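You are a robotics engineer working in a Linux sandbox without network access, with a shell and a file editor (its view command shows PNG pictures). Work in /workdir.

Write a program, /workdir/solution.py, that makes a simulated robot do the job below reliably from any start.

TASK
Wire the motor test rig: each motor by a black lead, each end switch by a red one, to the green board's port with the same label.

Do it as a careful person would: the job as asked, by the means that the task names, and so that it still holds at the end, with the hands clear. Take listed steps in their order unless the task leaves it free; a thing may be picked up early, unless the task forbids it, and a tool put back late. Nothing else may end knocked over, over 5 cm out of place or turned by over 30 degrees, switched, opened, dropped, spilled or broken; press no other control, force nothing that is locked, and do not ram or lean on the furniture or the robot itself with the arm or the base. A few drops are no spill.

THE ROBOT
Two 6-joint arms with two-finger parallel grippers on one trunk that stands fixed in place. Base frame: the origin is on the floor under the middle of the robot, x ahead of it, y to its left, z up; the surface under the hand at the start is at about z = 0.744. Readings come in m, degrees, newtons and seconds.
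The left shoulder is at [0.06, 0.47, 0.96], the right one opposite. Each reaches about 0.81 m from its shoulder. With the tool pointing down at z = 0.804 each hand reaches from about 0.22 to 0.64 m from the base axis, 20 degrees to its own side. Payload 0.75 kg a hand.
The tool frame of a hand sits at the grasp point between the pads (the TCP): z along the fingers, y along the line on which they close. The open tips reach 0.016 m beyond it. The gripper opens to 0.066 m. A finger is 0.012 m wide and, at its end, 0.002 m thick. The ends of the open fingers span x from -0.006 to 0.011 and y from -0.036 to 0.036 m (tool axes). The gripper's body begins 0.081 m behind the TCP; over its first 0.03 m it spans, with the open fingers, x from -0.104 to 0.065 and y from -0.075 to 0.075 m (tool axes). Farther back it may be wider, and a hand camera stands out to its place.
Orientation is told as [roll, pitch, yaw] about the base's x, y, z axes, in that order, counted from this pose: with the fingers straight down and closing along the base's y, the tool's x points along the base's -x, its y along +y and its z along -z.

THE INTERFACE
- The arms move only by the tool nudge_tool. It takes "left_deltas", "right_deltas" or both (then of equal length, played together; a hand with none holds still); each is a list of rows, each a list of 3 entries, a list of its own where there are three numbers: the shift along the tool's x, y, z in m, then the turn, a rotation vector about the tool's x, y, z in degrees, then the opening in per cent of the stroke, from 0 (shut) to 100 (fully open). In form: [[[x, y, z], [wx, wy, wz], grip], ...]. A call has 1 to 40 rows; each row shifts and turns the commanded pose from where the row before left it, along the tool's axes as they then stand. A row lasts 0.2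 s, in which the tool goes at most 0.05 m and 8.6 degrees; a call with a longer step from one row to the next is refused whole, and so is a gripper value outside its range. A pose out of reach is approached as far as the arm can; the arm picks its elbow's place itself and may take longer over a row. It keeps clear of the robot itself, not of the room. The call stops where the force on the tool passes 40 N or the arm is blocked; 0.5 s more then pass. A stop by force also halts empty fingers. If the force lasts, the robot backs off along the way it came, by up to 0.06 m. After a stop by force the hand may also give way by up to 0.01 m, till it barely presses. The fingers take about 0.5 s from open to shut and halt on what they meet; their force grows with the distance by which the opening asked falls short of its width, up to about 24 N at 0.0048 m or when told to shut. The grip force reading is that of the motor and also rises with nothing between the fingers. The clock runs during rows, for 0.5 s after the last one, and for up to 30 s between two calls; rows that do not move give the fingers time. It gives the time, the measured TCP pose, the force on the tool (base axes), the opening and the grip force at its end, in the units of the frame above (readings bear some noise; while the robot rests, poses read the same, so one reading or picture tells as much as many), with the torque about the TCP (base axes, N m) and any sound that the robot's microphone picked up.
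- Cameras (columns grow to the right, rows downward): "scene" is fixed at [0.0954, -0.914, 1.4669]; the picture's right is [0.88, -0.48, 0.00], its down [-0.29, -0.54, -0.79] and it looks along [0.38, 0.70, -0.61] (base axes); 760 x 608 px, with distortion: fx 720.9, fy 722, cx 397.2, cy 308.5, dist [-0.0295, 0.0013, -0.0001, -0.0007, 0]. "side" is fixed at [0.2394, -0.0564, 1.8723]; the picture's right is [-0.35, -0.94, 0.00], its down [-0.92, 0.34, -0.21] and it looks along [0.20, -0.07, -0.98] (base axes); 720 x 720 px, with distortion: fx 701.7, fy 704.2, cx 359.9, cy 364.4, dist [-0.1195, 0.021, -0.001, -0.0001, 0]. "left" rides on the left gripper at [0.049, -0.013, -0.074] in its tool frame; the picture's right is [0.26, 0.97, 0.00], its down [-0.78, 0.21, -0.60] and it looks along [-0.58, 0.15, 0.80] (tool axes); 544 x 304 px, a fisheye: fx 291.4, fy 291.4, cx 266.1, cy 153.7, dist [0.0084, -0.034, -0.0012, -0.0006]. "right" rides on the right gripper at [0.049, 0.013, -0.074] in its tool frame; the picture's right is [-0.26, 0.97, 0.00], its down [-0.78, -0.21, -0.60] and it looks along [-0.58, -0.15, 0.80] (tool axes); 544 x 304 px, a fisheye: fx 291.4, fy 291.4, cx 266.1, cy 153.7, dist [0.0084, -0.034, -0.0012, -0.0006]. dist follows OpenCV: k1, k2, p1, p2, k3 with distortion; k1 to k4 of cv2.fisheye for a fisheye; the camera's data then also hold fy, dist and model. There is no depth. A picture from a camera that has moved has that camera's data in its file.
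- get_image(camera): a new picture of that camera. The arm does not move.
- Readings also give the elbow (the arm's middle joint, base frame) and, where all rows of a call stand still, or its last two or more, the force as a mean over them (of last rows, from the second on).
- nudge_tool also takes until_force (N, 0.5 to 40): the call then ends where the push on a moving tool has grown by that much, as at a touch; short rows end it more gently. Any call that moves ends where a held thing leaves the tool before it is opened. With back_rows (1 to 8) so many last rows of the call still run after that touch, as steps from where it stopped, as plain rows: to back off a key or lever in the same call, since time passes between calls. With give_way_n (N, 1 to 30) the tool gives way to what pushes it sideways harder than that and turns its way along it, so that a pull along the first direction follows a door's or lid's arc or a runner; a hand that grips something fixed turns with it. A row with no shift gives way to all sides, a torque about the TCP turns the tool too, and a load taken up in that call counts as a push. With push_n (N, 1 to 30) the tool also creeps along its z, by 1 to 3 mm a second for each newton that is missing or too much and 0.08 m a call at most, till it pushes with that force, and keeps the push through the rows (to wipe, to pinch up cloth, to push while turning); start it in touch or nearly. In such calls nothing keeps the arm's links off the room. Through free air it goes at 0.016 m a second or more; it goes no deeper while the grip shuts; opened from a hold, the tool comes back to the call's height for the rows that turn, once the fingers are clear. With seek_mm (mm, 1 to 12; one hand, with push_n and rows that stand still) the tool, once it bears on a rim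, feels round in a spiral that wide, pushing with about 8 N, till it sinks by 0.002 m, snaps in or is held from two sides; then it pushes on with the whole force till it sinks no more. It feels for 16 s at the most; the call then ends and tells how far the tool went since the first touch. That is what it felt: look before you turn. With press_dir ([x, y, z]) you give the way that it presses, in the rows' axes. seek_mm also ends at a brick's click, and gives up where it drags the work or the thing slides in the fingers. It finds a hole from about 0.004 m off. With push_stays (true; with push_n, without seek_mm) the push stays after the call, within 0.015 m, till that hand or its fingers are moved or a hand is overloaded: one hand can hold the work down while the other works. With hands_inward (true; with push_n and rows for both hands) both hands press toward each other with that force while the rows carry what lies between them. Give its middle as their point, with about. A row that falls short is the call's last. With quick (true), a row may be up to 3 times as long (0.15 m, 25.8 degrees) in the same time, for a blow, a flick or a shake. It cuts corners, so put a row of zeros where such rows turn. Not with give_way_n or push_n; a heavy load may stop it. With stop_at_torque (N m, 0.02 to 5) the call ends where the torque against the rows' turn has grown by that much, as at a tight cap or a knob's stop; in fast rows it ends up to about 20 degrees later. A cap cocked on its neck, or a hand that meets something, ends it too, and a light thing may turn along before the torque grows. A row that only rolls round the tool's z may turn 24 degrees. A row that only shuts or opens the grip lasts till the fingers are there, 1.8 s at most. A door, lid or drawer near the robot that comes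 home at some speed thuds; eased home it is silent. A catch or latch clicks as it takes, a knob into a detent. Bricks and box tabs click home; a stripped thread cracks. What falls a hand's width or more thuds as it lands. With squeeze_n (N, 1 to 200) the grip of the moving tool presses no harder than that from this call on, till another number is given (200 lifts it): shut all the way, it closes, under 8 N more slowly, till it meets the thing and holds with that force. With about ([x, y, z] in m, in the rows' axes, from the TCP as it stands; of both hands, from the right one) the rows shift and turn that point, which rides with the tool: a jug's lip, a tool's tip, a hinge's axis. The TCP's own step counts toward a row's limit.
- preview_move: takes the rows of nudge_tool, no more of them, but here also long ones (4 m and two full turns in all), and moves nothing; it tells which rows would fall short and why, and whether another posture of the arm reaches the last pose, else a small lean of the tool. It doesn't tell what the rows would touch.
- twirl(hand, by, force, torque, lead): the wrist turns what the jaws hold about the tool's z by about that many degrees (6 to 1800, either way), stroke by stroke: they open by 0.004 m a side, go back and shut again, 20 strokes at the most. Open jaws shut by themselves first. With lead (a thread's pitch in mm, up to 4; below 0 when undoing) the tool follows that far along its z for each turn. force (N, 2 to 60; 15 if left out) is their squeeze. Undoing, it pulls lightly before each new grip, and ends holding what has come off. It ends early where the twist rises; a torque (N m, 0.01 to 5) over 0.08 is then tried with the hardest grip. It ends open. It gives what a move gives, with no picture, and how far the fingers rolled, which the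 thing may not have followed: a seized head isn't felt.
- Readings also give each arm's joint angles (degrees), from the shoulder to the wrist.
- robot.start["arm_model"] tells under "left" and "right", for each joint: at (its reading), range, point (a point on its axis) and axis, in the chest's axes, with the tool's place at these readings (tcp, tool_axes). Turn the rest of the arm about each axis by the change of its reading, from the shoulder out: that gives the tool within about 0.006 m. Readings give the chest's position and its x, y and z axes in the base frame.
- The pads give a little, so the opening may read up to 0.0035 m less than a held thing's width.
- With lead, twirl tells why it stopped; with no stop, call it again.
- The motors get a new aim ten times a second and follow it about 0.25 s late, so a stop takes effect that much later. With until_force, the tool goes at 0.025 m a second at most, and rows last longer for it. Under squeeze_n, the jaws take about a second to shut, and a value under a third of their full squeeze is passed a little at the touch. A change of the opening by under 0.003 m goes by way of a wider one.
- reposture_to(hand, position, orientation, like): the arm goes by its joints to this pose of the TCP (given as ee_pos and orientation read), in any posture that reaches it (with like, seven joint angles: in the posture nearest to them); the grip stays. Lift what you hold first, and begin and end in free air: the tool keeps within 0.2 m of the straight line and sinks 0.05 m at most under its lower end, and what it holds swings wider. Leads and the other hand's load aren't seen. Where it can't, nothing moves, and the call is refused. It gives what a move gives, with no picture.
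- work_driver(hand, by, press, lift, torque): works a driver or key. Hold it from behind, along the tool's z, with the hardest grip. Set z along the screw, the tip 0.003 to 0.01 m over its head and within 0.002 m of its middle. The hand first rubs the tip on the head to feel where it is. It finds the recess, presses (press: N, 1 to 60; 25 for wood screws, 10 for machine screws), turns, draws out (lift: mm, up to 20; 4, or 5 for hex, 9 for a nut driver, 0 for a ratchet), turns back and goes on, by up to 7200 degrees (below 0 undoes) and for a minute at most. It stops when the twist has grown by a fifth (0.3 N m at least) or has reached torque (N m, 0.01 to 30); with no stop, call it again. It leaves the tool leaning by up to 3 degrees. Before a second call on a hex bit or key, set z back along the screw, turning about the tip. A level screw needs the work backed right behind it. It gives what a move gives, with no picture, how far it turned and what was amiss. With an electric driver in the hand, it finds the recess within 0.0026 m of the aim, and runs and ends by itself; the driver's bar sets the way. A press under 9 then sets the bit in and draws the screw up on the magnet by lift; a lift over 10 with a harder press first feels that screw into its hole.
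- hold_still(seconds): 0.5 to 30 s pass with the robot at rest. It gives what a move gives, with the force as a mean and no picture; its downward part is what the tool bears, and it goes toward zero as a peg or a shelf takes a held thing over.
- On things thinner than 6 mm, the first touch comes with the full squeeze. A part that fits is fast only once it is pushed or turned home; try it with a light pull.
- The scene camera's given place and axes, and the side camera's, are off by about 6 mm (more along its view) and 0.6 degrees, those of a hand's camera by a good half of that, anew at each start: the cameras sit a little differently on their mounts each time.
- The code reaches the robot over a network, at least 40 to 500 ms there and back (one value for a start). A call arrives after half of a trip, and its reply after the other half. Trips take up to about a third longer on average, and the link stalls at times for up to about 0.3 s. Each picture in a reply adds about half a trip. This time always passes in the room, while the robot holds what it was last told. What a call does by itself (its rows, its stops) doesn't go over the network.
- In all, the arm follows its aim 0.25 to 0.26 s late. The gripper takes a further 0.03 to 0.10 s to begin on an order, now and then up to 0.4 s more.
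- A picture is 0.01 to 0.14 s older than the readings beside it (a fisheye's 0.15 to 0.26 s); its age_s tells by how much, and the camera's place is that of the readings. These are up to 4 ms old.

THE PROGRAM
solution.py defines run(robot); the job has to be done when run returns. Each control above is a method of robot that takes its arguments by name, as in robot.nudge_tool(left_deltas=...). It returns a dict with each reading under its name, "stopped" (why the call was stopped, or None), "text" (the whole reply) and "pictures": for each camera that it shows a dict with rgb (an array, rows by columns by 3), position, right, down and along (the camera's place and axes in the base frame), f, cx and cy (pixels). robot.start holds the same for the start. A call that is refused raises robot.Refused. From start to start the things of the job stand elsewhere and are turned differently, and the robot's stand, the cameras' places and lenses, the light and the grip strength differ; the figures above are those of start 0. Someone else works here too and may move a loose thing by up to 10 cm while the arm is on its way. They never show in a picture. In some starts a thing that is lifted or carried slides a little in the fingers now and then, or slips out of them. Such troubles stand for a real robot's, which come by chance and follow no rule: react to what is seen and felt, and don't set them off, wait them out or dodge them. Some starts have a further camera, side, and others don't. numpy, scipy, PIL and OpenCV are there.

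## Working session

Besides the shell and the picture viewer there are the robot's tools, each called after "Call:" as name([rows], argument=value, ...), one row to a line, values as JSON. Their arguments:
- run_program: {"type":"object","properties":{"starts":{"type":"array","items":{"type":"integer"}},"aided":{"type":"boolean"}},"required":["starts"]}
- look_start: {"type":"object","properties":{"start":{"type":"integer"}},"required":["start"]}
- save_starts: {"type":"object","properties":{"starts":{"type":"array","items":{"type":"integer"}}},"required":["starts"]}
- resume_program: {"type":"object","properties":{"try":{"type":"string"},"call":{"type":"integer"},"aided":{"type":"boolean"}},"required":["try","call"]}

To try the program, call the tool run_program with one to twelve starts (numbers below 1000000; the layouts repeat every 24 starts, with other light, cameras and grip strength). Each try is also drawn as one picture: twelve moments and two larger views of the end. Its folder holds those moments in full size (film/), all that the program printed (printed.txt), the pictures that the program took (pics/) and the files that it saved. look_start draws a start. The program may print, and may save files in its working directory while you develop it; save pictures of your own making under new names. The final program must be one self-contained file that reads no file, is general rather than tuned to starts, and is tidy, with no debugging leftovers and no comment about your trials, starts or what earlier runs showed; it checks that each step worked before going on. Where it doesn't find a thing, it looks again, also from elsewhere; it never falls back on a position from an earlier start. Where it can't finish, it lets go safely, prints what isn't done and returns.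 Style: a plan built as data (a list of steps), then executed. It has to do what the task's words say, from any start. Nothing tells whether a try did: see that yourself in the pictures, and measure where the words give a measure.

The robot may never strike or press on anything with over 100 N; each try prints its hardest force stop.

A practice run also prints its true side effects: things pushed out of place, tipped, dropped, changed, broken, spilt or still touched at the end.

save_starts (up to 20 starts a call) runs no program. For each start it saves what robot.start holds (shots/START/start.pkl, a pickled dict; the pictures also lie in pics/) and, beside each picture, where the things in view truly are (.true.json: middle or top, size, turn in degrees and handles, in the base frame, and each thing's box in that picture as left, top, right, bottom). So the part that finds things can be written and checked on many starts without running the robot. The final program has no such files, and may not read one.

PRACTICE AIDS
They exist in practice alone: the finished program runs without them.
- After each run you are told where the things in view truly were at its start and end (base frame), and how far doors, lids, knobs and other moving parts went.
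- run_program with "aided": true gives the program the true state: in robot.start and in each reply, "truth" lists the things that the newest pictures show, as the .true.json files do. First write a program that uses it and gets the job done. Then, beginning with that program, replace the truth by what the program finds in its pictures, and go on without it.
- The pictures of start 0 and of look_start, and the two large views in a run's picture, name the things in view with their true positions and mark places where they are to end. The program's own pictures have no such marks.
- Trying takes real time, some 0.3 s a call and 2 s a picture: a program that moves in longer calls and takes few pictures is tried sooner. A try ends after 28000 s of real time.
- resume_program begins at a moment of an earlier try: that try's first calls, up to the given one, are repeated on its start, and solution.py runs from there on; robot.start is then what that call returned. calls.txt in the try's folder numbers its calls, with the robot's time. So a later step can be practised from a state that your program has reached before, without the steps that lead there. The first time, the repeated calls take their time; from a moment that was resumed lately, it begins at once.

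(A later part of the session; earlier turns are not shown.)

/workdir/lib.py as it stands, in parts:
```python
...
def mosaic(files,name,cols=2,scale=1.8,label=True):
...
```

Call:
run_program(starts=[0,1,2,7,10,14,17,18,19,20,21,23], aided=true)

```text
start 0: the program ran to its end; ended at 580 s after 236 calls; force stops 0; side effects: none; picture: runs/029_start0/film.png
truly, at the start (base frame, m): motor lead middle [0.453, 0.029, 0.744]; motor plug middle [0.409, 0.202, 0.746], turned 13.0 degrees; motor plug middle [0.492, -0.145, 0.745], turned 10.0 degrees; motor lead middle [0.462, -0.369, 0.743]; motor plug middle [0.451, -0.191, 0.745], turned 3.0 degrees; motor plug middle [0.473, -0.547, 0.745], turned 3.0 degrees; motor lead middle [0.59, -0.06, 0.743]; motor plug middle [0.584, 0.118, 0.745], turned 2.0 degrees; motor plug middle [0.597, -0.239, 0.745], turned 2.0 degrees; motor lead middle [0.541, -0.415, 0.744]; motor plug middle [0.535, -0.236, 0.746], turned 2.0 degrees; motor plug middle [0.542, -0.593, 0.745], turned 1.0 degrees; switch lead middle [0.441, 0.094, 0.743]; switch plug middle [0.45, 0.256, 0.745], turned -1.0 degrees; switch plug middle [0.441, -0.068, 0.745], turned 3.0 degrees; switch lead middle [0.548, -0.298, 0.743]
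truly, at the end (base frame, m): motor lead middle [0.5, 0.066, 0.743]; motor plug middle [0.502, 0.245, 0.745], turned 0.0 degrees; motor plug middle [0.493, -0.112, 0.745], turned -3.0 degrees; motor lead middle [0.461, -0.369, 0.743]; motor plug middle [0.451, -0.191, 0.745], turned 3.0 degrees; motor plug middle [0.473, -0.547, 0.745], turned 3.0 degrees; motor lead middle [0.591, -0.062, 0.743]; motor plug middle [0.584, 0.116, 0.745], turned 2.0 degrees; motor plug middle [0.598, -0.24, 0.745], turned 2.0 degrees; motor lead middle [0.542, -0.472, 0.743]; motor plug middle [0.595, -0.301, 0.745], turned -15.0 degrees; motor plug middle [0.485, -0.641, 0.745], turned -18.0 degrees; switch lead middle [0.435, -0.128, 0.77]; switch plug middle [0.448, 0.02, 0.745], turned 5.0 degrees; switch plug middle [0.367, -0.23, 0.775], turned -90.0 degrees; switch lead middle [0.45, -0.206, 0.769]
  ~~~~~~~~~~~^^^^^^^^^^^^^^^^^^^^^^^^^^^^^^^^
  File "/workdir/core.py", line 1904, in execute
    getattr(self, step)(*arguments)
    ~~~~~~~~~~~~~~~~~~~^^^^^^^^^^^^
  File "/workdir/core.py", line 1873, in fill
    raise Trouble("too many goes have failed")
core.Trouble: too many goes have failed

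filled 2 t=579 real=924 cpu=84

start 1: the program ran to its end; ended at 501 s after 221 calls; force stops 0; side effects: none; picture: runs/029_start1/film.png
truly, at the start (base frame, m): motor lead middle [0.512, -0.136, 0.744]; motor plug middle [0.538, 0.04, 0.745], turned -3.0 degrees; motor plug middle [0.469, -0.309, 0.745], turned -18.0 degrees; motor lead middle [0.561, -0.432, 0.743]; motor plug middle [0.596, -0.261, 0.745], turned -23.0 degrees; motor plug middle [0.564, -0.61, 0.745], turned 6.0 degrees; motor lead middle [0.595, -0.001, 0.743]; motor plug middle [0.66, 0.166, 0.745], turned -22.0 degrees; motor plug middle [0.534, -0.169, 0.745], turned -19.0 degrees; motor lead middle [0.615, -0.495, 0.743]; motor plug middle [0.637, -0.317, 0.745], turned -7.0 degrees; motor plug middle [0.594, -0.672, 0.745], turned -7.0 degrees; switch lead middle [0.532, -0.096, 0.743]; switch plug middle [0.58, 0.057, 0.745], turned -10.0 degrees; switch plug middle [0.47, -0.247, 0.745], turned -18.0 degrees; switch lead middle [0.586, -0.339, 0.743]
truly, at the end (base frame, m): motor lead middle [0.375, -0.136, 0.858]; motor plug middle [0.357, -0.015, 0.809], turned 90.0 degrees; motor plug middle [0.346, -0.25, 0.775], turned -90.0 degrees; motor lead middle [0.561, -0.432, 0.743]; motor plug middle [0.596, -0.261, 0.745], turned -23.0 degrees; motor plug middle [0.564, -0.61, 0.745], turned 6.0 degrees; motor lead middle [0.595, -0.001, 0.743]; motor plug middle [0.66, 0.166, 0.745], turned -22.0 degrees; motor plug middle [0.534, -0.169, 0.745], turned -19.0 degrees; motor lead middle [0.485, -0.393, 0.803]; motor plug middle [0.631, -0.315, 0.746], turned -58.0 degrees; motor plug middle [0.358, -0.445, 0.81], turned -90.0 degrees; switch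 lead middle [0.532, -0.097, 0.743]; switch plug middle [0.58, 0.057, 0.745], turned -10.0 degrees; switch plug middle [0.471, -0.247, 0.745], turned -18.0 degrees; switch lead middle [0.585, -0.339, 0.743]
  ~~~~~~~~~~~^^^^^^^^^^^^^^^^^^^^^^^^^^^^^^^^
  File "/workdir/core.py", line 1904, in execute
    getattr(self, step)(*arguments)
    ~~~~~~~~~~~~~~~~~~~^^^^^^^^^^^^
  File "/workdir/core.py", line 1873, in fill
    raise Trouble("too many goes have failed")
core.Trouble: too many goes have failed

filled 3 t=499 real=869 cpu=85

start 2: the program ran to its end; ended at 610 s after 226 calls; force stops 0; side effects: none; picture: runs/029_start2/film.png
truly, at the start (base frame, m): motor lead middle [0.427, 0.117, 0.743]; motor plug middle [0.376, 0.288, 0.745], turned 17.0 degrees; motor plug middle [0.478, -0.054, 0.746], turned 17.0 degrees; motor lead middle [0.446, -0.337, 0.744]; motor plug middle [0.44, -0.158, 0.745], turned 2.0 degrees; motor plug middle [0.451, -0.515, 0.745], turned 2.0 degrees; motor lead middle [0.562, 0.117, 0.743]; motor plug middle [0.553, 0.295, 0.745], turned 3.0 degrees; motor plug middle [0.57, -0.062, 0.745], turned 3.0 degrees; motor lead middle [0.511, -0.401, 0.743]; motor plug middle [0.568, -0.232, 0.745], turned -19.0 degrees; motor plug middle [0.455, -0.57, 0.745], turned -19.0 degrees; switch lead middle [0.463, 0.049, 0.743]; switch plug middle [0.473, 0.212, 0.745], turned -3.0 degrees; switch plug middle [0.453, -0.114, 0.745], turned -3.0 degrees; switch lead middle [0.428, -0.403, 0.743]
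truly, at the end (base frame, m): motor lead middle [0.523, 0.238, 0.743]; motor plug middle [0.547, 0.414, 0.745], turned -6.0 degrees; motor plug middle [0.49, 0.062, 0.745], turned -13.0 degrees; motor lead middle [0.566, -0.479, 0.743]; motor plug middle [0.613, -0.307, 0.745], turned -16.0 degrees; motor plug middle [0.525, -0.653, 0.746], turned -14.0 degrees; motor lead middle [0.562, 0.117, 0.743]; motor plug middle [0.553, 0.295, 0.745], turned 3.0 degrees; motor plug middle [0.57, -0.062, 0.745], turned 3.0 degrees; motor lead middle [0.511, -0.401, 0.743]; motor plug middle [0.568, -0.232, 0.745], turned -19.0 degrees; motor plug middle [0.455, -0.57, 0.745], turned -19.0 degrees; switch lead middle [0.439, -0.081, 0.771]; switch plug middle [0.46, 0.065, 0.745], turned 6.0 degrees; switch plug middle [0.367, -0.18, 0.774], turned -91.0 degrees; switch lead middle [0.432, -0.177, 0.771]
  ~~~~~~~~~~~^^^^^^^^^^^^^^^^^^^^^^^^^^^^^^^^
  File "/workdir/core.py", line 1904, in execute
    getattr(self, step)(*arguments)
    ~~~~~~~~~~~~~~~~~~~^^^^^^^^^^^^
  File "/workdir/core.py", line 1873, in fill
    raise Trouble("too many goes have failed")
core.Trouble: too many goes have failed

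filled 2 t=609 real=980 cpu=90

start 7: the program ran to its end; ended at 554 s after 243 calls; force stops 0; side effects: none; picture: runs/029_start7/film.png
truly, at the start (base frame, m): motor lead middle [0.49, 0.191, 0.743]; motor plug middle [0.499, 0.369, 0.745], turned -3.0 degrees; motor plug middle [0.48, 0.013, 0.745], turned -3.0 degrees; motor lead middle [0.494, -0.306, 0.743]; motor plug middle [0.515, -0.128, 0.745], turned -7.0 degrees; motor plug middle [0.472, -0.483, 0.745], turned -7.0 degrees; motor lead middle [0.567, 0.015, 0.743]; motor plug middle [0.546, 0.193, 0.745], turned 7.0 degrees; motor plug middle [0.59, -0.162, 0.745], turned 6.0 degrees; motor lead middle [0.562, -0.179, 0.744]; motor plug middle [0.594, -0.004, 0.746], turned -13.0 degrees; motor plug middle [0.537, -0.356, 0.745], turned -8.0 degrees; switch lead middle [0.452, 0.174, 0.743]; switch plug middle [0.455, 0.338, 0.745], turned -1.0 degrees; switch plug middle [0.449, 0.011, 0.745], turned -1.0 degrees; switch lead middle [0.42, -0.172, 0.743]
truly, at the end (base frame, m): motor lead middle [0.334, 0.016, 0.848]; motor plug middle [0.306, 0.135, 0.809], turned 90.0 degrees; motor plug middle [0.295, -0.1, 0.774], turned -90.0 degrees; motor lead middle [0.493, -0.305, 0.743]; motor plug middle [0.514, -0.128, 0.745], turned -8.0 degrees; motor plug middle [0.472, -0.483, 0.745], turned -7.0 degrees; motor lead middle [0.567, 0.015, 0.743]; motor plug middle [0.546, 0.192, 0.745], turned 7.0 degrees; motor plug middle [0.59, -0.162, 0.745], turned 8.0 degrees; motor lead middle [0.324, -0.176, 0.857]; motor plug middle [0.295, -0.06, 0.774], turned 92.0 degrees; motor plug middle [0.307, -0.295, 0.809], turned -89.0 degrees; switch lead middle [0.452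, 0.174, 0.743]; switch plug middle [0.455, 0.338, 0.745], turned -1.0 degrees; switch plug middle [0.449, 0.011, 0.745], turned -1.0 degrees; switch lead middle [0.42, -0.172, 0.743]
filled 4 t=553 real=924 cpu=81

start 10: the program ran to its end; ended at 463 s after 205 calls; force stops 0; side effects: none; picture: runs/029_start10/film.png
truly, at the start (base frame, m): motor lead middle [0.436, 0.155, 0.744]; motor plug middle [0.403, 0.331, 0.745], turned 11.0 degrees; motor plug middle [0.47, -0.02, 0.746], turned 11.0 degrees; motor lead middle [0.458, -0.415, 0.743]; motor plug middle [0.497, -0.241, 0.745], turned -13.0 degrees; motor plug middle [0.419, -0.589, 0.745], turned -14.0 degrees; motor lead middle [0.585, 0.074, 0.743]; motor plug middle [0.553, 0.249, 0.745], turned 10.0 degrees; motor plug middle [0.617, -0.102, 0.745], turned 10.0 degrees; motor lead middle [0.513, -0.414, 0.743]; motor plug middle [0.545, -0.238, 0.745], turned -10.0 degrees; motor plug middle [0.482, -0.59, 0.745], turned -10.0 degrees; switch lead middle [0.437, 0.08, 0.743]; switch plug middle [0.461, 0.241, 0.745], turned -8.0 degrees; switch plug middle [0.413, -0.082, 0.745], turned -8.0 degrees; switch lead middle [0.444, -0.35, 0.743]
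truly, at the end (base frame, m): motor lead middle [0.491, 0.179, 0.743]; motor plug middle [0.506, 0.357, 0.745], turned -4.0 degrees; motor plug middle [0.471, 0.002, 0.745], turned -8.0 degrees; motor lead middle [0.458, -0.415, 0.743]; motor plug middle [0.497, -0.241, 0.745], turned -13.0 degrees; motor plug middle [0.419, -0.589, 0.745], turned -14.0 degrees; motor lead middle [0.585, 0.074, 0.743]; motor plug middle [0.553, 0.249, 0.745], turned 10.0 degrees; motor plug middle [0.617, -0.102, 0.745], turned 10.0 degrees; motor lead middle [0.513, -0.414, 0.743]; motor plug middle [0.545, -0.238, 0.745], turned -10.0 degrees; motor plug middle [0.482, -0.59, 0.745], turned -10.0 degrees; switch lead middle [0.459, -0.126, 0.771]; switch plug middle [0.457, -0.012, 0.745], turned 34.0 degrees; switch plug middle [0.367, -0.18, 0.775], turned -90.0 degrees; switch lead middle [0.433, -0.178, 0.78]
  ~~~~~~~~~~~^^^^^^^^^^^^^^^^^^^^^^^^^^^^^^^^
  File "/workdir/core.py", line 1904, in execute
    getattr(self, step)(*arguments)
    ~~~~~~~~~~~~~~~~~~~^^^^^^^^^^^^
  File "/workdir/core.py", line 1873, in fill
    raise Trouble("too many goes have failed")
core.Trouble: too many goes have failed

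filled 2 t=462 real=795 cpu=74

start 14: the program ran to its end; ended at 412 s after 189 calls; force stops 0; side effects: none; picture: runs/029_start14/film.png
truly, at the start (base frame, m): motor lead middle [0.52, 0.126, 0.743]; motor plug middle [0.518, 0.304, 0.745], turned 2.0 degrees; motor plug middle [0.513, -0.051, 0.745], turned -1.0 degrees; motor lead middle [0.5, -0.345, 0.743]; motor plug middle [0.521, -0.168, 0.745], turned -7.0 degrees; motor plug middle [0.479, -0.523, 0.745], turned -7.0 degrees; motor lead middle [0.482, 0.163, 0.745]; motor plug middle [0.421, 0.331, 0.745], turned 16.0 degrees; motor plug middle [0.557, 0.001, 0.746], turned 27.0 degrees; motor lead middle [0.577, -0.339, 0.743]; motor plug middle [0.614, -0.164, 0.745], turned -12.0 degrees; motor plug middle [0.54, -0.513, 0.745], turned -12.0 degrees; switch lead middle [0.462, 0.182, 0.743]; switch plug middle [0.474, 0.345, 0.745], turned -4.0 degrees; switch plug middle [0.45, 0.019, 0.745], turned -4.0 degrees; switch lead middle [0.435, -0.242, 0.743]
truly, at the end (base frame, m): motor lead middle [0.517, 0.123, 0.743]; motor plug middle [0.519, 0.301, 0.745], turned 1.0 degrees; motor plug middle [0.512, -0.055, 0.745], turned 0.0 degrees; motor lead middle [0.5, -0.345, 0.743]; motor plug middle [0.521, -0.168, 0.745], turned -7.0 degrees; motor plug middle [0.479, -0.523, 0.745], turned -7.0 degrees; motor lead middle [0.323, 0.017, 0.858]; motor plug middle [0.307, 0.135, 0.809], turned 90.0 degrees; motor plug middle [0.295, -0.099, 0.775], turned -90.0 degrees; motor lead middle [0.577, -0.339, 0.743]; motor plug middle [0.614, -0.164, 0.745], turned -12.0 degrees; motor plug middle [0.54, -0.513, 0.745], turned -12.0 degrees; switch lead middle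 [0.462, 0.182, 0.743]; switch plug middle [0.474, 0.345, 0.745], turned -4.0 degrees; switch plug middle [0.45, 0.019, 0.745], turned -4.0 degrees; switch lead middle [0.435, -0.242, 0.743]
  ~~~~~~~~~~~^^^^^^^^^^^^^^^^^^^^^^^^^^^^^^^^
  File "/workdir/core.py", line 1904, in execute
    getattr(self, step)(*arguments)
    ~~~~~~~~~~~~~~~~~~~^^^^^^^^^^^^
  File "/workdir/core.py", line 1873, in fill
    raise Trouble("too many goes have failed")
core.Trouble: too many goes have failed

filled 2 t=412 real=716 cpu=77

start 17: the program ran to its end; ended at 532 s after 252 calls; force stops 0; side effects: none; picture: runs/029_start17/film.png
truly, at the start (base frame, m): motor lead middle [0.612, -0.127, 0.743]; motor plug middle [0.611, 0.052, 0.745], turned 1.0 degrees; motor plug middle [0.614, -0.305, 0.745], turned 1.0 degrees; motor lead middle [0.547, -0.378, 0.744]; motor plug middle [0.505, -0.205, 0.745], turned 13.0 degrees; motor plug middle [0.583, -0.552, 0.745], turned 10.0 degrees; motor lead middle [0.494, 0.019, 0.744]; motor plug middle [0.555, 0.187, 0.745], turned -20.0 degrees; motor plug middle [0.431, -0.148, 0.745], turned -20.0 degrees; motor lead middle [0.508, -0.522, 0.747]; motor plug middle [0.397, -0.388, 0.754], turned 54.0 degrees; motor plug middle [0.561, -0.686, 0.745], turned 5.0 degrees; switch lead middle [0.464, -0.057, 0.743]; switch plug middle [0.484, 0.105, 0.745], turned -7.0 degrees; switch plug middle [0.443, -0.219, 0.745], turned -7.0 degrees; switch lead middle [0.538, -0.335, 0.743]
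truly, at the end (base frame, m): motor lead middle [0.612, -0.127, 0.743]; motor plug middle [0.611, 0.052, 0.745], turned 1.0 degrees; motor plug middle [0.614, -0.305, 0.745], turned 1.0 degrees; motor lead middle [0.323, -0.326, 0.859]; motor plug middle [0.295, -0.21, 0.774], turned 90.0 degrees; motor plug middle [0.307, -0.445, 0.809], turned -90.0 degrees; motor lead middle [0.334, -0.135, 0.847]; motor plug middle [0.306, -0.015, 0.809], turned 90.0 degrees; motor plug middle [0.295, -0.25, 0.774], turned -89.0 degrees; motor lead middle [0.508, -0.522, 0.747]; motor plug middle [0.397, -0.388, 0.754], turned 54.0 degrees; motor plug middle [0.561, -0.686, 0.745], turned 5.0 degrees; switch lead middle [0.464, -0.056, 0.743]; switch plug middle [0.484, 0.106, 0.745], turned -7.0 degrees; switch plug middle [0.444, -0.218, 0.745], turned -9.0 degrees; switch lead middle [0.538, -0.335, 0.743]
filled 4 t=532 real=981 cpu=83

start 18: the program ran to its end; ended at 528 s after 232 calls; force stops 0; side effects: none; picture: runs/029_start18/film.png
truly, at the start (base frame, m): motor lead middle [0.477, -0.082, 0.743]; motor plug middle [0.48, 0.096, 0.745], turned -1.0 degrees; motor plug middle [0.474, -0.26, 0.745], turned -1.0 degrees; motor lead middle [0.492, -0.346, 0.743]; motor plug middle [0.529, -0.172, 0.745], turned -15.0 degrees; motor plug middle [0.463, -0.523, 0.745], turned -9.0 degrees; motor lead middle [0.587, 0.113, 0.743]; motor plug middle [0.572, 0.291, 0.745], turned 5.0 degrees; motor plug middle [0.602, -0.065, 0.745], turned 5.0 degrees; motor lead middle [0.586, -0.298, 0.743]; motor plug middle [0.64, -0.128, 0.745], turned -17.0 degrees; motor plug middle [0.533, -0.469, 0.745], turned -17.0 degrees; switch lead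 middle [0.521, -0.016, 0.743]; switch plug middle [0.528, 0.146, 0.745], turned 6.0 degrees; switch plug middle [0.501, -0.177, 0.745], turned -3.0 degrees; switch lead middle [0.49, -0.444, 0.743]
truly, at the end (base frame, m): motor lead middle [0.477, -0.082, 0.743]; motor plug middle [0.48, 0.096, 0.745], turned -1.0 degrees; motor plug middle [0.474, -0.26, 0.745], turned -1.0 degrees; motor lead middle [0.491, -0.343, 0.743]; motor plug middle [0.53, -0.17, 0.745], turned -16.0 degrees; motor plug middle [0.462, -0.52, 0.745], turned -8.0 degrees; motor lead middle [0.587, 0.113, 0.743]; motor plug middle [0.572, 0.291, 0.745], turned 5.0 degrees; motor plug middle [0.602, -0.065, 0.745], turned 5.0 degrees; motor lead middle [0.586, -0.298, 0.743]; motor plug middle [0.64, -0.128, 0.745], turned -17.0 degrees; motor plug middle [0.533, -0.469, 0.745], turned -17.0 degrees; switch lead middle [0.411, -0.121, 0.829]; switch plug middle [0.35, -0.038, 0.773], turned 91.0 degrees; switch plug middle [0.416, -0.23, 0.774], turned -90.0 degrees; switch lead middle [0.407, -0.241, 0.83]
  ~~~~~~~~~~~^^^^^^^^^^^^^^^^^^^^^^^^^^^^^^^^
  File "/workdir/core.py", line 1904, in execute
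    getattr(self, step)(*arguments)
    ~~~~~~~~~~~~~~~~~~~^^^^^^^^^^^^
  File "/workdir/core.py", line 1873, in fill
    raise Trouble("too many goes have failed")
core.Trouble: too many goes have failed

filled 4 t=527 real=902 cpu=81

start 19: the program ran to its end; ended at 449 s after 219 calls; force stops 0; side effects: none; picture: runs/029_start19/film.png
truly, at the start (base frame, m): motor lead middle [0.414, 0.104, 0.743]; motor plug middle [0.393, 0.282, 0.745], turned 7.0 degrees; motor plug middle [0.436, -0.073, 0.745], turned 7.0 degrees; motor lead middle [0.449, -0.375, 0.744]; motor plug middle [0.515, -0.209, 0.746], turned -22.0 degrees; motor plug middle [0.383, -0.541, 0.745], turned -22.0 degrees; motor lead middle [0.56, 0.111, 0.743]; motor plug middle [0.596, 0.285, 0.745], turned -12.0 degrees; motor plug middle [0.523, -0.064, 0.745], turned -12.0 degrees; motor lead middle [0.564, -0.313, 0.743]; motor plug middle [0.516, -0.14, 0.745], turned 15.0 degrees; motor plug middle [0.611, -0.485, 0.745], turned 15.0 degrees; switch lead middle [0.468, 0.124, 0.743]; switch plug middle [0.461, 0.287, 0.745], turned 2.0 degrees; switch plug middle [0.475, -0.04, 0.745], turned 2.0 degrees; switch lead middle [0.478, -0.311, 0.743]
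truly, at the end (base frame, m): motor lead middle [0.414, 0.104, 0.743]; motor plug middle [0.393, 0.282, 0.745], turned 7.0 degrees; motor plug middle [0.436, -0.073, 0.745], turned 7.0 degrees; motor lead middle [0.534, -0.446, 0.743]; motor plug middle [0.526, -0.268, 0.745], turned 3.0 degrees; motor plug middle [0.546, -0.625, 0.745], turned 6.0 degrees; motor lead middle [0.56, 0.111, 0.743]; motor plug middle [0.596, 0.285, 0.745], turned -12.0 degrees; motor plug middle [0.523, -0.064, 0.745], turned -12.0 degrees; motor lead middle [0.564, -0.313, 0.743]; motor plug middle [0.516, -0.14, 0.745], turned 15.0 degrees; motor plug middle [0.611, -0.485, 0.745], turned 15.0 degrees; switch lead middle [0.44, -0.079, 0.771]; switch plug middle [0.459, 0.067, 0.745], turned 3.0 degrees; switch plug middle [0.367, -0.18, 0.775], turned -90.0 degrees; switch lead middle [0.359, -0.189, 0.829]
  ~~~~~~~~~~~^^^^^^^^^^^^^^^^^^^^^^^^^^^^^^^^
  File "/workdir/core.py", line 1904, in execute
    getattr(self, step)(*arguments)
    ~~~~~~~~~~~~~~~~~~~^^^^^^^^^^^^
  File "/workdir/core.py", line 1873, in fill
    raise Trouble("too many goes have failed")
core.Trouble: too many goes have failed

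filled 3 t=448 real=785 cpu=74

start 20: the program ran to its end; ended at 542 s after 210 calls; force stops 0; side effects: switch lead5 is still touched; picture: runs/029_start20/film.png
truly, at the start (base frame, m): motor lead middle [0.416, 0.329, 0.743]; motor plug middle [0.417, 0.507, 0.745], turned -1.0 degrees; motor plug middle [0.414, 0.15, 0.748], turned -1.0 degrees; motor lead middle [0.596, -0.14, 0.743]; motor plug middle [0.591, 0.038, 0.745], turned 2.0 degrees; motor plug middle [0.601, -0.319, 0.745], turned 2.0 degrees; motor lead middle [0.573, 0.281, 0.743]; motor plug middle [0.533, 0.455, 0.745], turned 13.0 degrees; motor plug middle [0.612, 0.107, 0.745], turned 13.0 degrees; motor lead middle [0.549, -0.22, 0.743]; motor plug middle [0.541, -0.041, 0.745], turned 2.0 degrees; motor plug middle [0.556, -0.398, 0.745], turned 2.0 degrees; switch lead middle [0.422, 0.167, 0.743]; switch plug middle [0.426, 0.331, 0.745], turned -1.0 degrees; switch plug middle [0.418, 0.004, 0.745], turned -1.0 degrees; switch lead middle [0.453, -0.242, 0.743]
truly, at the end (base frame, m): motor lead middle [0.464, 0.272, 0.743]; motor plug middle [0.46, 0.094, 0.746], turned -180.0 degrees; motor plug middle [0.466, 0.45, 0.745], turned 180.0 degrees; motor lead middle [0.596, -0.14, 0.743]; motor plug middle [0.591, 0.038, 0.745], turned 2.0 degrees; motor plug middle [0.601, -0.319, 0.745], turned 2.0 degrees; motor lead middle [0.573, 0.281, 0.743]; motor plug middle [0.533, 0.455, 0.745], turned 13.0 degrees; motor plug middle [0.612, 0.107, 0.745], turned 13.0 degrees; motor lead middle [0.549, -0.22, 0.743]; motor plug middle [0.541, -0.041, 0.745], turned 2.0 degrees; motor plug middle [0.556, -0.398, 0.745], turned 2.0 degrees; switch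 lead middle [0.5, -0.408, 0.747]; switch plug middle [0.511, -0.568, 0.748], turned 7.0 degrees; switch plug middle [0.474, -0.316, 0.748], turned 173.0 degrees; switch lead middle [0.503, -0.492, 0.769]
  ~~~~~~~~~~~^^^^^^^^^^^^^^^^^^^^^^^^^^^^^^^^
  File "/workdir/core.py", line 1904, in execute
    getattr(self, step)(*arguments)
    ~~~~~~~~~~~~~~~~~~~^^^^^^^^^^^^
  File "/workdir/core.py", line 1873, in fill
    raise Trouble("too many goes have failed")
core.Trouble: too many goes have failed

filled 0 t=542 real=990 cpu=115

start 21: the program ran to its end; ended at 547 s after 249 calls; force stops 0; side effects: none; picture: runs/029_start21/film.png
truly, at the start (base frame, m): motor lead middle [0.481, 0.009, 0.743]; motor plug middle [0.459, 0.186, 0.745], turned 8.0 degrees; motor plug middle [0.5, -0.168, 0.745], turned 9.0 degrees; motor lead middle [0.568, -0.336, 0.743]; motor plug middle [0.607, -0.162, 0.745], turned -13.0 degrees; motor plug middle [0.529, -0.51, 0.745], turned -13.0 degrees; motor lead middle [0.552, -0.065, 0.743]; motor plug middle [0.6, 0.108, 0.745], turned -16.0 degrees; motor plug middle [0.503, -0.236, 0.745], turned -19.0 degrees; motor lead middle [0.613, -0.428, 0.743]; motor plug middle [0.619, -0.25, 0.745], turned -2.0 degrees; motor plug middle [0.607, -0.607, 0.745], turned -2.0 degrees; switch lead middle [0.413, 0.013, 0.743]; switch plug middle [0.408, 0.176, 0.745], turned 2.0 degrees; switch plug middle [0.417, -0.151, 0.745], turned 2.0 degrees; switch lead middle [0.462, -0.382, 0.743]
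truly, at the end (base frame, m): motor lead middle [0.338, -0.133, 0.843]; motor plug middle [0.306, -0.015, 0.809], turned 89.0 degrees; motor plug middle [0.296, -0.25, 0.775], turned -90.0 degrees; motor lead middle [0.321, -0.326, 0.859]; motor plug middle [0.295, -0.21, 0.774], turned 90.0 degrees; motor plug middle [0.307, -0.445, 0.809], turned -89.0 degrees; motor lead middle [0.553, -0.065, 0.743]; motor plug middle [0.6, 0.108, 0.745], turned -16.0 degrees; motor plug middle [0.503, -0.236, 0.745], turned -20.0 degrees; motor lead middle [0.613, -0.428, 0.743]; motor plug middle [0.619, -0.25, 0.745], turned -2.0 degrees; motor plug middle [0.607, -0.607, 0.745], turned -2.0 degrees; switch lead middle [0.413, 0.013, 0.743]; switch plug middle [0.408, 0.176, 0.745], turned 2.0 degrees; switch plug middle [0.417, -0.151, 0.745], turned 2.0 degrees; switch lead middle [0.462, -0.382, 0.743]
filled 4 t=546 real=981 cpu=84

start 23: the program ran to its end; ended at 569 s after 253 calls; force stops 0; side effects: none; picture: runs/029_start23/film.png
truly, at the start (base frame, m): motor lead middle [0.479, 0.266, 0.743]; motor plug middle [0.471, 0.445, 0.745], turned 3.0 degrees; motor plug middle [0.488, 0.088, 0.745], turned 3.0 degrees; motor lead middle [0.487, -0.242, 0.743]; motor plug middle [0.516, -0.066, 0.745], turned -9.0 degrees; motor plug middle [0.458, -0.418, 0.745], turned -9.0 degrees; motor lead middle [0.544, 0.257, 0.743]; motor plug middle [0.516, 0.434, 0.745], turned 9.0 degrees; motor plug middle [0.572, 0.081, 0.745], turned 9.0 degrees; motor lead middle [0.595, -0.142, 0.743]; motor plug middle [0.618, 0.035, 0.745], turned -7.0 degrees; motor plug middle [0.573, -0.319, 0.745], turned -7.0 degrees; switch lead middle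 [0.449, 0.194, 0.743]; switch plug middle [0.455, 0.357, 0.745], turned -2.0 degrees; switch plug middle [0.443, 0.03, 0.745], turned -2.0 degrees; switch lead middle [0.431, -0.241, 0.743]
truly, at the end (base frame, m): motor lead middle [0.479, 0.266, 0.743]; motor plug middle [0.471, 0.445, 0.745], turned 3.0 degrees; motor plug middle [0.488, 0.088, 0.745], turned 3.0 degrees; motor lead middle [0.483, -0.242, 0.743]; motor plug middle [0.488, -0.064, 0.745], turned 5.0 degrees; motor plug middle [0.458, -0.419, 0.745], turned -9.0 degrees; motor lead middle [0.337, 0.117, 0.845]; motor plug middle [0.306, 0.235, 0.809], turned 89.0 degrees; motor plug middle [0.295, 0.0, 0.774], turned -91.0 degrees; motor lead middle [0.322, -0.077, 0.857]; motor plug middle [0.295, 0.04, 0.775], turned 91.0 degrees; motor plug middle [0.306, -0.195, 0.809], turned -90.0 degrees; switch lead middle [0.449, 0.194, 0.743]; switch plug middle [0.455, 0.357, 0.745], turned -2.0 degrees; switch plug middle [0.443, 0.03, 0.745], turned -2.0 degrees; switch lead middle [0.431, -0.241, 0.743]
filled 4 t=568 real=995 cpu=79
```

```bash
cd /workdir; TR=1 python3 stats.py 029 | cut -c1-260
```

```text
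== runs/029_start0/log.txt
#30 P5: s047 v8 n12/12 ov1.00 ov1.00 ov-1.00 TOP pick B85,378h102Gm90t0c0.0 L90 LAY171,48,179,418
#71 P5: s088 v8 n12/12 ov1.00 ov-0.70 TOP pick B211,-60h94Gm90t0c0.0 R90 LAY157,-480,266,-127
#109 P5: s126 v8 n12/12 ov-1.00 pick r116,116h-87Gs88t0c1.8 R81 T90/85 81/15/71 T49/43 81/15/60 UP38 T49/43 T8/4 46/12/59 T6/6 snap[0,0,-4]
#166 P4: s183 v8 n11/10 ov-1.00 pick r280,32h70Gs59t0c2.9 R57 60/15/75 61/15/62 UP38 29/16/63 MISS[-7,1,-7] 4/15/62 snap[0,0,-5]
== runs/029_start1/log.txt
#30 P7: s047 v8 n12/12 ov-1.00 pick B163,266h85Gs59t0c1.2 R55 T89/88 55/16/81 T19/18 56/15/67 UP38 T18/18 T0/4 36/15/60 T2/0 snap[0,0,-5]
#88 P2: s105 v8 n11/10 pick B101,-42h-89Gs88t0c1.8 R88 T76/75 90/15/82 T52/52 92/15/71 UP38 T52/54 T4/9 41/12/67 T2/1 snap[-5,-3,-7]
#144 P8: s161 v8 n10/10 ov1.00 pick B219,-438h-98Gs63t0c0.0 R63 T90/89 64/17/80 T42/42 64/16/70 UP22 T42/42 T1/8 20/14/59 T1/0 snap[-5,0,-7]
#199 P1: s216 v8 n9/8 pick B212,-112h28Gs63t0c0.0 ! the plug isn't where it was seen
== runs/029_start10/log.txt
#22 P5: s039 v8 n12/12 ov1.00 TOP pick B78,456h101Gm90t0c0.0 L90 LAY149,109,179,478
#56 P5: s073 v8 n12/12 pick r88,52h-97Gs88t0c3.5 R88 T90/84 96/16/76 T57/58 105/15/66 LAY137,85,244,-238 ! the plug doesn't snap into the port
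#93 P5: s110 v8 n12/12 ov-1.00 pick r250,-243h-72Gs55t0c0.6 R55 T88/85 58/19/79 T26/21 60/19/70 UP38 T26/22 T7/6 32/17/58 T1/0 snap[1,-1,-6]
#149 P4: s166 v8 n11/10 pick r130,-60h87Gs63t0c0.0 R63 63/15/76 61/15/64 UP38 31/14/62 snap[-1,-4,-8]
== runs/029_start14/log.txt
#22 P7: s039 v8 n12/12 ov1.00 ov-1.00 ov-1.00 ov-1.00 pick B98,408h104Gs63t0c0.0 L63 T91/92 63/15/72 T25/25 59/15/62 UP38 T25/21 T2/7 33/14/60 T2/0 snap[0,3,-7]
#80 P2: s097 v8 n11/10 pick B237,68h-45Gm126t0c0.9 ! the plug isn't where it was seen
#100 P2: s117 v8 n11/10 pick B237,69h-44Gm126t0c0.9 L-51 SWING
#130 P2: s147 v8 n11/10 pick B244,79h-28Gs68t20c5.0 R63 T90/89 64/19/77 T30/29 63/19/66 UP36 T29/28 T2/8 35/18/68 T1/0 snap[0,0,-5]
== runs/029_start17/log.txt
#21 P7: s038 v8 n12/12 ov-1.00 pick B228,414h71Gs68t0c0.4 L69 T91/93 67/15/82 T29/29 73/16/67 UP38 T29/35 T4/9 34/14/69 T1/0 snap[0,1,-5]
#78 P2: s095 v8 n11/10 pick B98,-7h-102Gs74t-20c3.6 R58 T86/77 67/22/83 T29/29 66/22/76 UP38 T29/28 T6/12 31/20/68 T1/0 T3/7 36/17/69 T1/0 snap[-2,0,-7]
#141 P8: s158 v8 n10/10 ov-1.00 pick B258,-318h-81Gs63t0c0.9 R63 T90/90 64/15/76 T40/40 60/15/67 UP24 T40/36 T0/10 22/14/69 T1/0 snap[-4,1,-7]
#197 P1: s214 v8 n9/8 pick B171,-7h73Gs63t0c0.0 R63 T88/88 65/18/81 T30/29 67/18/76 UP36 T30/31 T4/8 30/15/66 T2/0 snap[-3,-1,-7]
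== runs/029_start18/log.txt
#21 P5: s038 v8 n12/12 pick r126,6h-94Gs74t0c1.7 R73 T91/92 75/15/84 T35/37 72/15/73 UP38 T35/33 T3/12 35/12/69 T1/0 snap[0,0,-5]
#73 P4: s090 v8 n11/10 pick r150,-109h76Gs63t0c0.0 R63 73/19/83 67/18/78 UP38 31/17/69 snap[0,-1,-6]
#124 P11: s141 v8 n10/8 pick r126,-161h-73Gs68t0c0.4 R68 66/16/77 63/16/74 UP38 30/14/70 snap[0,0,-5]
#177 P10: s194 v8 n9/8 pick r139,192h88Gs59t0c0.3 R58 T90/92 58/18/84 T19/21 56/17/76 UP38 T18/18 T10/8 28/16/71 T1/0 snap[0,0,-5]
== runs/029_start19/log.txt
#22 P5: s039 v8 n12/12 ov1.00 TOP pick B59,-407h-111Gm90t0c0.0 R90 LAY179,-120,223,-487
#56 P5: s073 v8 n12/12 pick r150,94h-87Gs88t0c2.7 R88 T91/87 90/13/76 T55/52 90/13/61 UP38 T55/52 T1/13 35/10/60 T3/0 snap[0,1,-5]
#110 P4: s127 v8 n11/10 pick r148,-21h93Gs63t0c0.0 R63 64/18/77 60/17/68 UP38 30/16/64 snap[0,-1,-5]
#164 P11: s181 v8 n10/8 pick r126,-169h-106Gs63t0c0.0 R63 65/15/78 67/15/64 UP38 33/14/66 snap[0,0,-4]
== runs/029_start2/log.txt
#22 P5: s039 v8 n12/12 ov1.00 ov1.00 TOP pick B53,414h108Gm90t0c0.0 L90 LAY173,171,223,538
#59 P5: s076 v8 n12/12 ov1.00 TOP pick B126,-381h-89Gm90t0c0.0 R90 LAY267,-150,201,-514
#94 P5: s111 v8 n12/12 pick r128,19h-94Gs81t0c1.3 R81 T91/88 84/15/79 T47/46 84/16/60 UP38 T50/46 T35/4 64/14/59 UP38 T34/26 T7/6 45/13/61 T5/5 snap[-4,0,-7]
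#160 P4: s177 v8 n11/10 pick r150,-120h74Gs63t0c0.0 R63 64/15/77 63/15/66 UP38 41/14/63 42/14/62 snap[0,0,-5]
== runs/029_start20/log.txt
#22 P5: s039 v8 n12/12 ov0.70 TOP pick B92,483h90Gm90t0c0.0 L90 LAY135,450,135,80
#56 P5: s073 v8 n12/12 pick r93,-12h-90Gs74t0c2.5 L81 T88/84 90/15/71 T49/52 84/14/65 UP38 T49/47 T5/10 33/14/69 T1/0 MISS[-14,2,-28] 58/15/35 LAY82,208,157,-119 ! the held plug isn't made out
#117 P5: s149 v15 n11/10 pick r119,-102h94Gm90t0c0.0 R90 LAY179,-360,179,-20
#167 P5: s184 v8 n12/10 ov-1.00 ov1.00 ov-1.00 ov1.00 ov1.00 ov-1.00 ov-1.00 ov-1.00 TOP pick r195,-223h-98Gm90t0c0.0 R90 LAY135,-240,201,-574
== runs/029_start21/log.txt
#30 P7: s047 v8 n12/12 pick B135,411h100Gs68t0c0.4 L63 T90/90 64/16/77 T26/26 62/15/66 UP38 T25/25 T1/3 36/14/58 T2/0 snap[0,1,-6]
#84 P2: s101 v8 n11/10 pick B176,34h-78Gs63t0c1.8 R63 T70/71 63/14/80 T27/27 66/14/73 UP36 T27/30 T3/7 33/13/66 T0/0 snap[-1,4,-6]
#140 P8: s157 v8 n10/10 pick B204,-277h-103Gs63t0c0.0 R63 T90/90 64/15/81 T41/42 66/15/75 UP22 T41/44 T5/3 24/13/66 T3/0 snap[0,1,-4]
#193 P1: s210 v8 n9/8 pick B216,-48h54Gs63t0c0.0 R63 T89/86 65/17/78 T28/27 66/17/75 UP38 T28/28 T2/8 36/15/67 T1/0 snap[-3,0,-7]
== runs/029_start23/log.txt
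#22 P7: s039 v8 n12/12 pick B192,410h100Gs63t0c0.0 L63 T90/92 63/16/73 T24/25 59/15/68 UP38 T24/21 T2/6 35/14/68 T1/0 T2/2 37/14/67 T1/0 snap[0,0,-4]
#84 P2: s101 v8 n11/10 pick B231,70h-33Gs55t-10c2.0 L62 T89/92 60/16/76 T21/22 58/16/71 UP38 T21/20 T3/2 40/15/67 T1/0 snap[-1,0,-5]
#136 P8: s153 v8 n10/10 pick B249,-336h-99Gs74t0c2.5 R63 T91/91 63/20/79 T26/25 58/20/65 UP38 T26/21 T16/7 28/18/61 T6/0 snap[2,-1,-5]
#192 P1: s209 v8 n9/8 pick B226,-68h38Gs55t10c2.0 R59 T88/92 56/17/79 T18/18 56/17/68 UP38 T18/18 T7/5 33/16/65 T2/0 snap[0,-3,-6]
== runs/029_start7/log.txt
#22 P7: s039 v8 n12/12 ov1.00 pick B175,445h88Gs63t0c0.0 L63 T90/91 64/18/79 T25/26 62/17/65 UP38 T25/24 T2/6 34/15/59 T1/0 snap[0,1,-5]
#77 P2: s094 v8 n11/10 pick B165,18h-78Gs88t0c1.8 R88 T82/78 90/16/71 T56/54 91/17/69 UP36 T56/55 T5/8 30/13/63 T1/0 snap[-2,-4,-7]
#133 P8: s150 v8 n10/10 ov-0.25 pick B212,-272h-98Gs63t0c0.0 R63 T91/91 63/16/69 T25/25 64/16/63 UP38 T25/26 T6/8 32/15/57 T0/0 snap[-1,-3,-6]
#187 P1: s204 v8 n9/8 pick B200,-85h61Gs63t0c1.8 R59 T62/61 61/19/73 T23/23 61/19/70 UP38 T23/24 T7/4 33/18/61 T2/0 snap[0,-5,-7]
```

```bash
cd /workdir && sed -n '/#56 advance/,/#117 advance/p' runs/029_start20/log.txt | sed -n '/set_upright/,$p' | cut -c1-200 | sed 's/ F \[/ F[/; s/ q \[.*//' | head -64
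```

```text
> #86 set_upright(flat,38) 
    #87 nud l 5  [0.3756, -0.0262, 0.809] [2.2, -36.9, -1.1] F[-1.5, 2.9, 1.5] op 0.0118
     err [-0.9 -0.7 -0.9] goal [ 56.5 -49.8  55.6]
    #88 nud l 4  [0.3911, -0.0246, 0.8066] [2.2, -36.6, -0.8] F[-1.5, 4.2, 0.5] op 0.0118
     err [-0.4  1.  -1.3] goal [ 71.5 -49.8  53.6]
    #89 look l 113 0.93 s1 [-0.3  0.3 -0.5] pinch [ 71.7 -48.7  53.5] TRUE d[-5.5 -1.2  0.7] yaw -91.0 tilt 49 mine tilt 47
    #90 nud l 3  [0.3879, -0.0269, 0.804] [2.1, -36.6, -0.9] F[-0.5, 2.3, 1.2] op 0.0118
     err [-1.1 -1.4  0.2] goal [ 69.1 -49.8  49.6]
    #91 nud l 5  [0.3882, -0.0254, 0.7919] [2.6, -36.8, -1.0] F[-0.6, 0.0, 1.4] op 0.0118
     err [-0.8  0.1 -1. ] goal [ 69.1 -49.8  38.6]
    #92 nud l 2 {'squeeze_n': 3} [0.388, -0.025, 0.7904] [2.8, -36.7, -1.1] F[-0.6, 1.7, 0.8] op 0.0129
    #93 nud l 6  [0.3817, -0.0235, 0.7939] [2.6, -36.9, -0.8] F[3.4, -4.4, -1.7] op 0.0129
     err [ 4.7  2.1 -0.2] goal [ 57.1 -49.8  39.8]
    #94 nud l 6  [0.3749, -0.0235, 0.7955] [2.3, -36.9, -0.2] F[3.1, -4.4, -1.1] op 0.013
     err [2.4 2.  0.3] goal [ 52.6 -49.8  41. ]
    #95 nud l 5  [0.3691, -0.0247, 0.7957] [2.1, -36.8, -0.3] F[2.4, -3.8, -0.9] op 0.0129
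     err [ 2.5  0.8 -0.3] goal [ 46.6 -49.8  41.8]
    #96 nud l 4  [0.3663, -0.0244, 0.796] [1.7, -36.8, 0.2] F[2.2, -5.1, -2.5] op 0.0128
     err [2.  1.  0.7] goal [ 44.3 -49.9  41. ]
    #97 nud l 3 {'squeeze_n': 200} [0.3663, -0.0243, 0.7962] [1.7, -37.0, 0.2] F[2.6, -1.3, -0.5] op 0.0114
    #98 nud l 5  [0.3664, -0.0245, 0.8063] [1.4, -36.6, 0.5] F[1.1, -2.7, -1.4] op 0.0114
     err [ 0.5  0.9 -0.8] goal [ 45.9 -49.9  52.8]
   upright b28
    #99 nud l 4  [0.3362, -0.0261, 0.8426] [2.0, -36.7, -0.1] F[0.5, -4.0, -1.1] op 0.0114
    #100 look l 226 0.93 s1 [-0.2  0.5 -0.1] pinch [ 16.7 -50.6  89.5] TRUE d[-4.2 -0.5 -3.6] yaw -89.0 tilt 5 mine tilt 10
   held#100 b33 pinch[  5.2 -14.3] sc 0.69  (guess b28 [  5.2 -11. ])
    #101 nud l 1  [0.3347, -0.0292, 0.833] [1.3, -36.6, -2.4] F[1.7, -3.0, -1.7] op 0.0114
> #101 press_home(flat,32.7) 
    #102 nud l 5  [0.3559, -0.0266, 0.812] [0.9, -31.5, -2.6] F[-2.5, 4.2, -0.1] op 0.0114
     err [-1.1 -1.1 -0.1] goal [ 35.9 -50.1  57.2]
    #103 look l 185 0.89 s0 [ 0.1 -0.1 -0.4] pinch [ 35.1 -51.   58.2] TRUE d[-4.  -0.8  0.3] yaw -92.0 tilt 1 mine tilt 0
    #104 nud l 3  [0.356, -0.0263, 0.8057] [1.1, -31.4, -2.5] F[-0.7, 1.6, 1.9] op 0.0114
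    #105 nud l 3  [0.3559, -0.0259, 0.8061] [1.3, -31.4, -2.5] F[1.7, -4.1, -1.8] op 0.0114
    #106 nud l 3  [0.3559, -0.0259, 0.8063] [1.2, -31.4, -2.5] F[1.4, -3.6, -1.1] op 0.0114
     err [-1.1 -0.3 -0.8] goal [ 35.9 -50.1  52.2]
  ! #107 nudge_tool heard=None stopped=row 5 (left hand): sankhe measured one [-0.0138, 0.0018, -0.0285]
    #107 nud l 5 {'push_n': 14, 'seek_mm': 4} [0.3453, -0.0284, 0.7746] [-1.4, -36.2, -4.5] F[-0.1, 2.3, 2.0] op 0.0114
< press_home False
    #108 nud l 5  [0.3445, -0.0269, 0.7956] [-0.8, -35.8, -4.6] F[1.4, -3.2, -2.1] op 0.0114
    #109 rep l 0  [0.3435, -0.0274, 0.7951] [-1.1, -35.5, -4.5] F[0.0, 0.6, -1.0] op 0.0114
    #110 nud l 4  [0.3394, -0.0206, 0.8431] [2.7, -36.3, -3.2] F[-0.8, -0.1, -1.4] op 0.0114
    #111 look l 212 0.95 s1 [0.  0.2 0.6] pinch [ 19.6 -44.8  89.2] TRUE d[ 0.8 -1.4 20.9] yaw -91.0 tilt 96 mine tilt 5
   held#111 b58 pinch[  6.1 -15. ] sc 0.35  (guess b33 [  5.2 -14.3])
    #112 nud l 17  [0.3703, -0.0283, 0.8455] [1.3, -9.0, -1.7] F[-3.3, 4.3, -0.5] op 0.0114
< #112 plug_in TROUBLE the held plug isn't made out
> #112 lay_out(5,None) 
    #113 nud l 21  [0.4776, -0.0856, 0.8037] [-0.5, 42.4, 101.0] F[-3.2, 4.4, 1.3] op 0.0114
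    #114 nud l 6  [0.4789, -0.0856, 0.7718] [-0.2, 43.0, 101.3] F[-4.9, 5.1, 3.6] op 0.0114
    #115 nud l 3  [0.4813, -0.0863, 0.7718] [-0.8, 43.4, 101.3] F[-0.3, -0.3, 1.3] op 0.0114
     err [ 1.4 -1.4  4.8] goal [ 157.  -120.    16.7]
    #116 nud l 3 {'squeeze_n': 200} [0.4806, -0.0858, 0.7682] [-0.6, 43.1, 101.5] F[-0.7, 0.7, 0.9] op 0.0357
    #117 nud l 6  [0.4788, -0.0838, 0.7993] [0.2, 42.1, 101.8] F[3.7, -3.9, -2.7] op 0.0357
   lane [  82.1  207.5  156.8 -118.9]
< #117 advance TROUBLE the held plug isn't made out
```

```bash
cd /workdir && cat sm.py; python3 sm.py a 029_start20 -600 600 0.8 1 39 73 149 184; ls runs/029_start20/ | grep -v pkl | tr '\n' ' ' | cut -c1-900
```

```text
import sys,cv2,glob,numpy as np
from lib import mosaic
# usage: sm.py name dir y0 y1 scale cols n1 n2 ...   (y in mm, rig frame)
name,d,y0,y1,sc,cols=sys.argv[1:7]; ims=[]
for n in sys.argv[7:]:
    dd,n=(n.split(':') if ':' in n else (d,n))
    im=cv2.imread(f'runs/{dd}/s{int(n):03d}.jpg'); im=im[:, 560-int(y1):560-int(y0)].copy()
    cv2.putText(im,f'{dd[4:]} s{n}',(4,16),0,0.5,(0,255,255),1); ims.append(im[...,::-1])
mosaic(ims,name,cols=int(cols),scale=float(sc))
calls.txt d042.jpg d044.jpg d076.jpg d078.jpg d082.jpg d085.jpg d100.jpg d111.jpg d152.jpg d154.jpg d195.jpg d197.jpg end_scene.jpg end_side.jpg film film.png h051.jpg h162.jpg h202.jpg log.txt p006.png p008.png p010.png p013.png p015.png p017.png p019.png p022.png p024.png p026.png p028.png p030.png p033.png p035.png p037.png p039.png p042.png p044.png p058.png p060.png p062.png p064.png p067.png p069.png p071.png p073.png p076.png p078.png p082.png p085.png p089.png p100.png p103.png p111.png p119.png p121.png p123.png p125.png p128.png p130.png p132.png p134.png p136.png p138.png p140.png p143.png p145.png p147.png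 p149.png p152.png p154.png p169.png p171.png p173.png p175.png p178.png p180.png p182.png p184.png p187.png p191.png p193.png p195.png p197.png pics printed.txt s039.jpg s073.jpg s149.jpg s184.jpg solution.py 
```

```bash
cd /workdir && grep -E "held#|rest#|look.*TRUE" runs/029_start20/log.txt | sed -n 3,16p | cut -c1-170; python3 - <<'EOF'
import cv2,lib
d='runs/029_start20/'
ims=[]
for n in (82,85,100):
    ims.append(cv2.imread(d+f'd{n:03d}.jpg')[120:560,300:860,::-1])
for n in (89,103,111):
    ims.append(cv2.resize(cv2.imread(d+f'p{n:03d}.png'),None,fx=2,fy=2,interpolation=cv2.INTER_CUBIC)[120:560,300:860,::-1])
lib.mosaic(ims,'b',cols=3,scale=1)
EOF
```

```text
   rest#76 r[ 93.1 -12.4   4.9]h-91 tilt[-2.9 -2.7] moved[-0.   0.1 -1.9] sc 0.77
   rest#78 r[ 92.8 -12.3   5. ]h-92 tilt[ 1.8 -2.6] moved[-0.2 -0.2  0.1] sc 0.79
    #82 look l 197 0.77 s1 [-0.5 -0.2  0.3] pinch [87.9 -0.  31.3] TRUE d[-2.6 -2.3 -0.1] yaw 10.0 tilt 88 mine tilt 84
   held#82 b90 pinch[  1.8 -15.1] sc 0.71  (guess b81 [  1.6 -13.9])
    #85 look l 127 0.97 s0 [-0.4  0.2 -0.3] pinch [ 43.4 -49.9  87.6] TRUE d[-2.9 -0.8 -0.6] yaw -91.0 tilt 49 mine tilt 52
   held#85 b84 pinch[  3.1 -14.1] sc 0.65  (guess b90 [  1.8 -15.1])
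    #89 look l 113 0.93 s1 [-0.3  0.3 -0.5] pinch [ 71.7 -48.7  53.5] TRUE d[-5.5 -1.2  0.7] yaw -91.0 tilt 49 mine tilt 47
    #100 look l 226 0.93 s1 [-0.2  0.5 -0.1] pinch [ 16.7 -50.6  89.5] TRUE d[-4.2 -0.5 -3.6] yaw -89.0 tilt 5 mine tilt 10
   held#100 b33 pinch[  5.2 -14.3] sc 0.69  (guess b28 [  5.2 -11. ])
    #103 look l 185 0.89 s0 [ 0.1 -0.1 -0.4] pinch [ 35.1 -51.   58.2] TRUE d[-4.  -0.8  0.3] yaw -92.0 tilt 1 mine tilt 0
    #111 look l 212 0.95 s1 [0.  0.2 0.6] pinch [ 19.6 -44.8  89.2] TRUE d[ 0.8 -1.4 20.9] yaw -91.0 tilt 96 mine tilt 5
   held#111 b58 pinch[  6.1 -15. ] sc 0.35  (guess b33 [  5.2 -14.3])
   rest#152 r[ 118.5 -102.6    4.8]h94 tilt[ 0.5 -4.3] moved[-0.7 -0.1 -1.4] sc 0.88
   rest#154 r[ 118.5 -103.1    4.6]h94 tilt[ 1.2 -6.3] moved[ 0.1 -0.5 -0.5] sc 0.84
```

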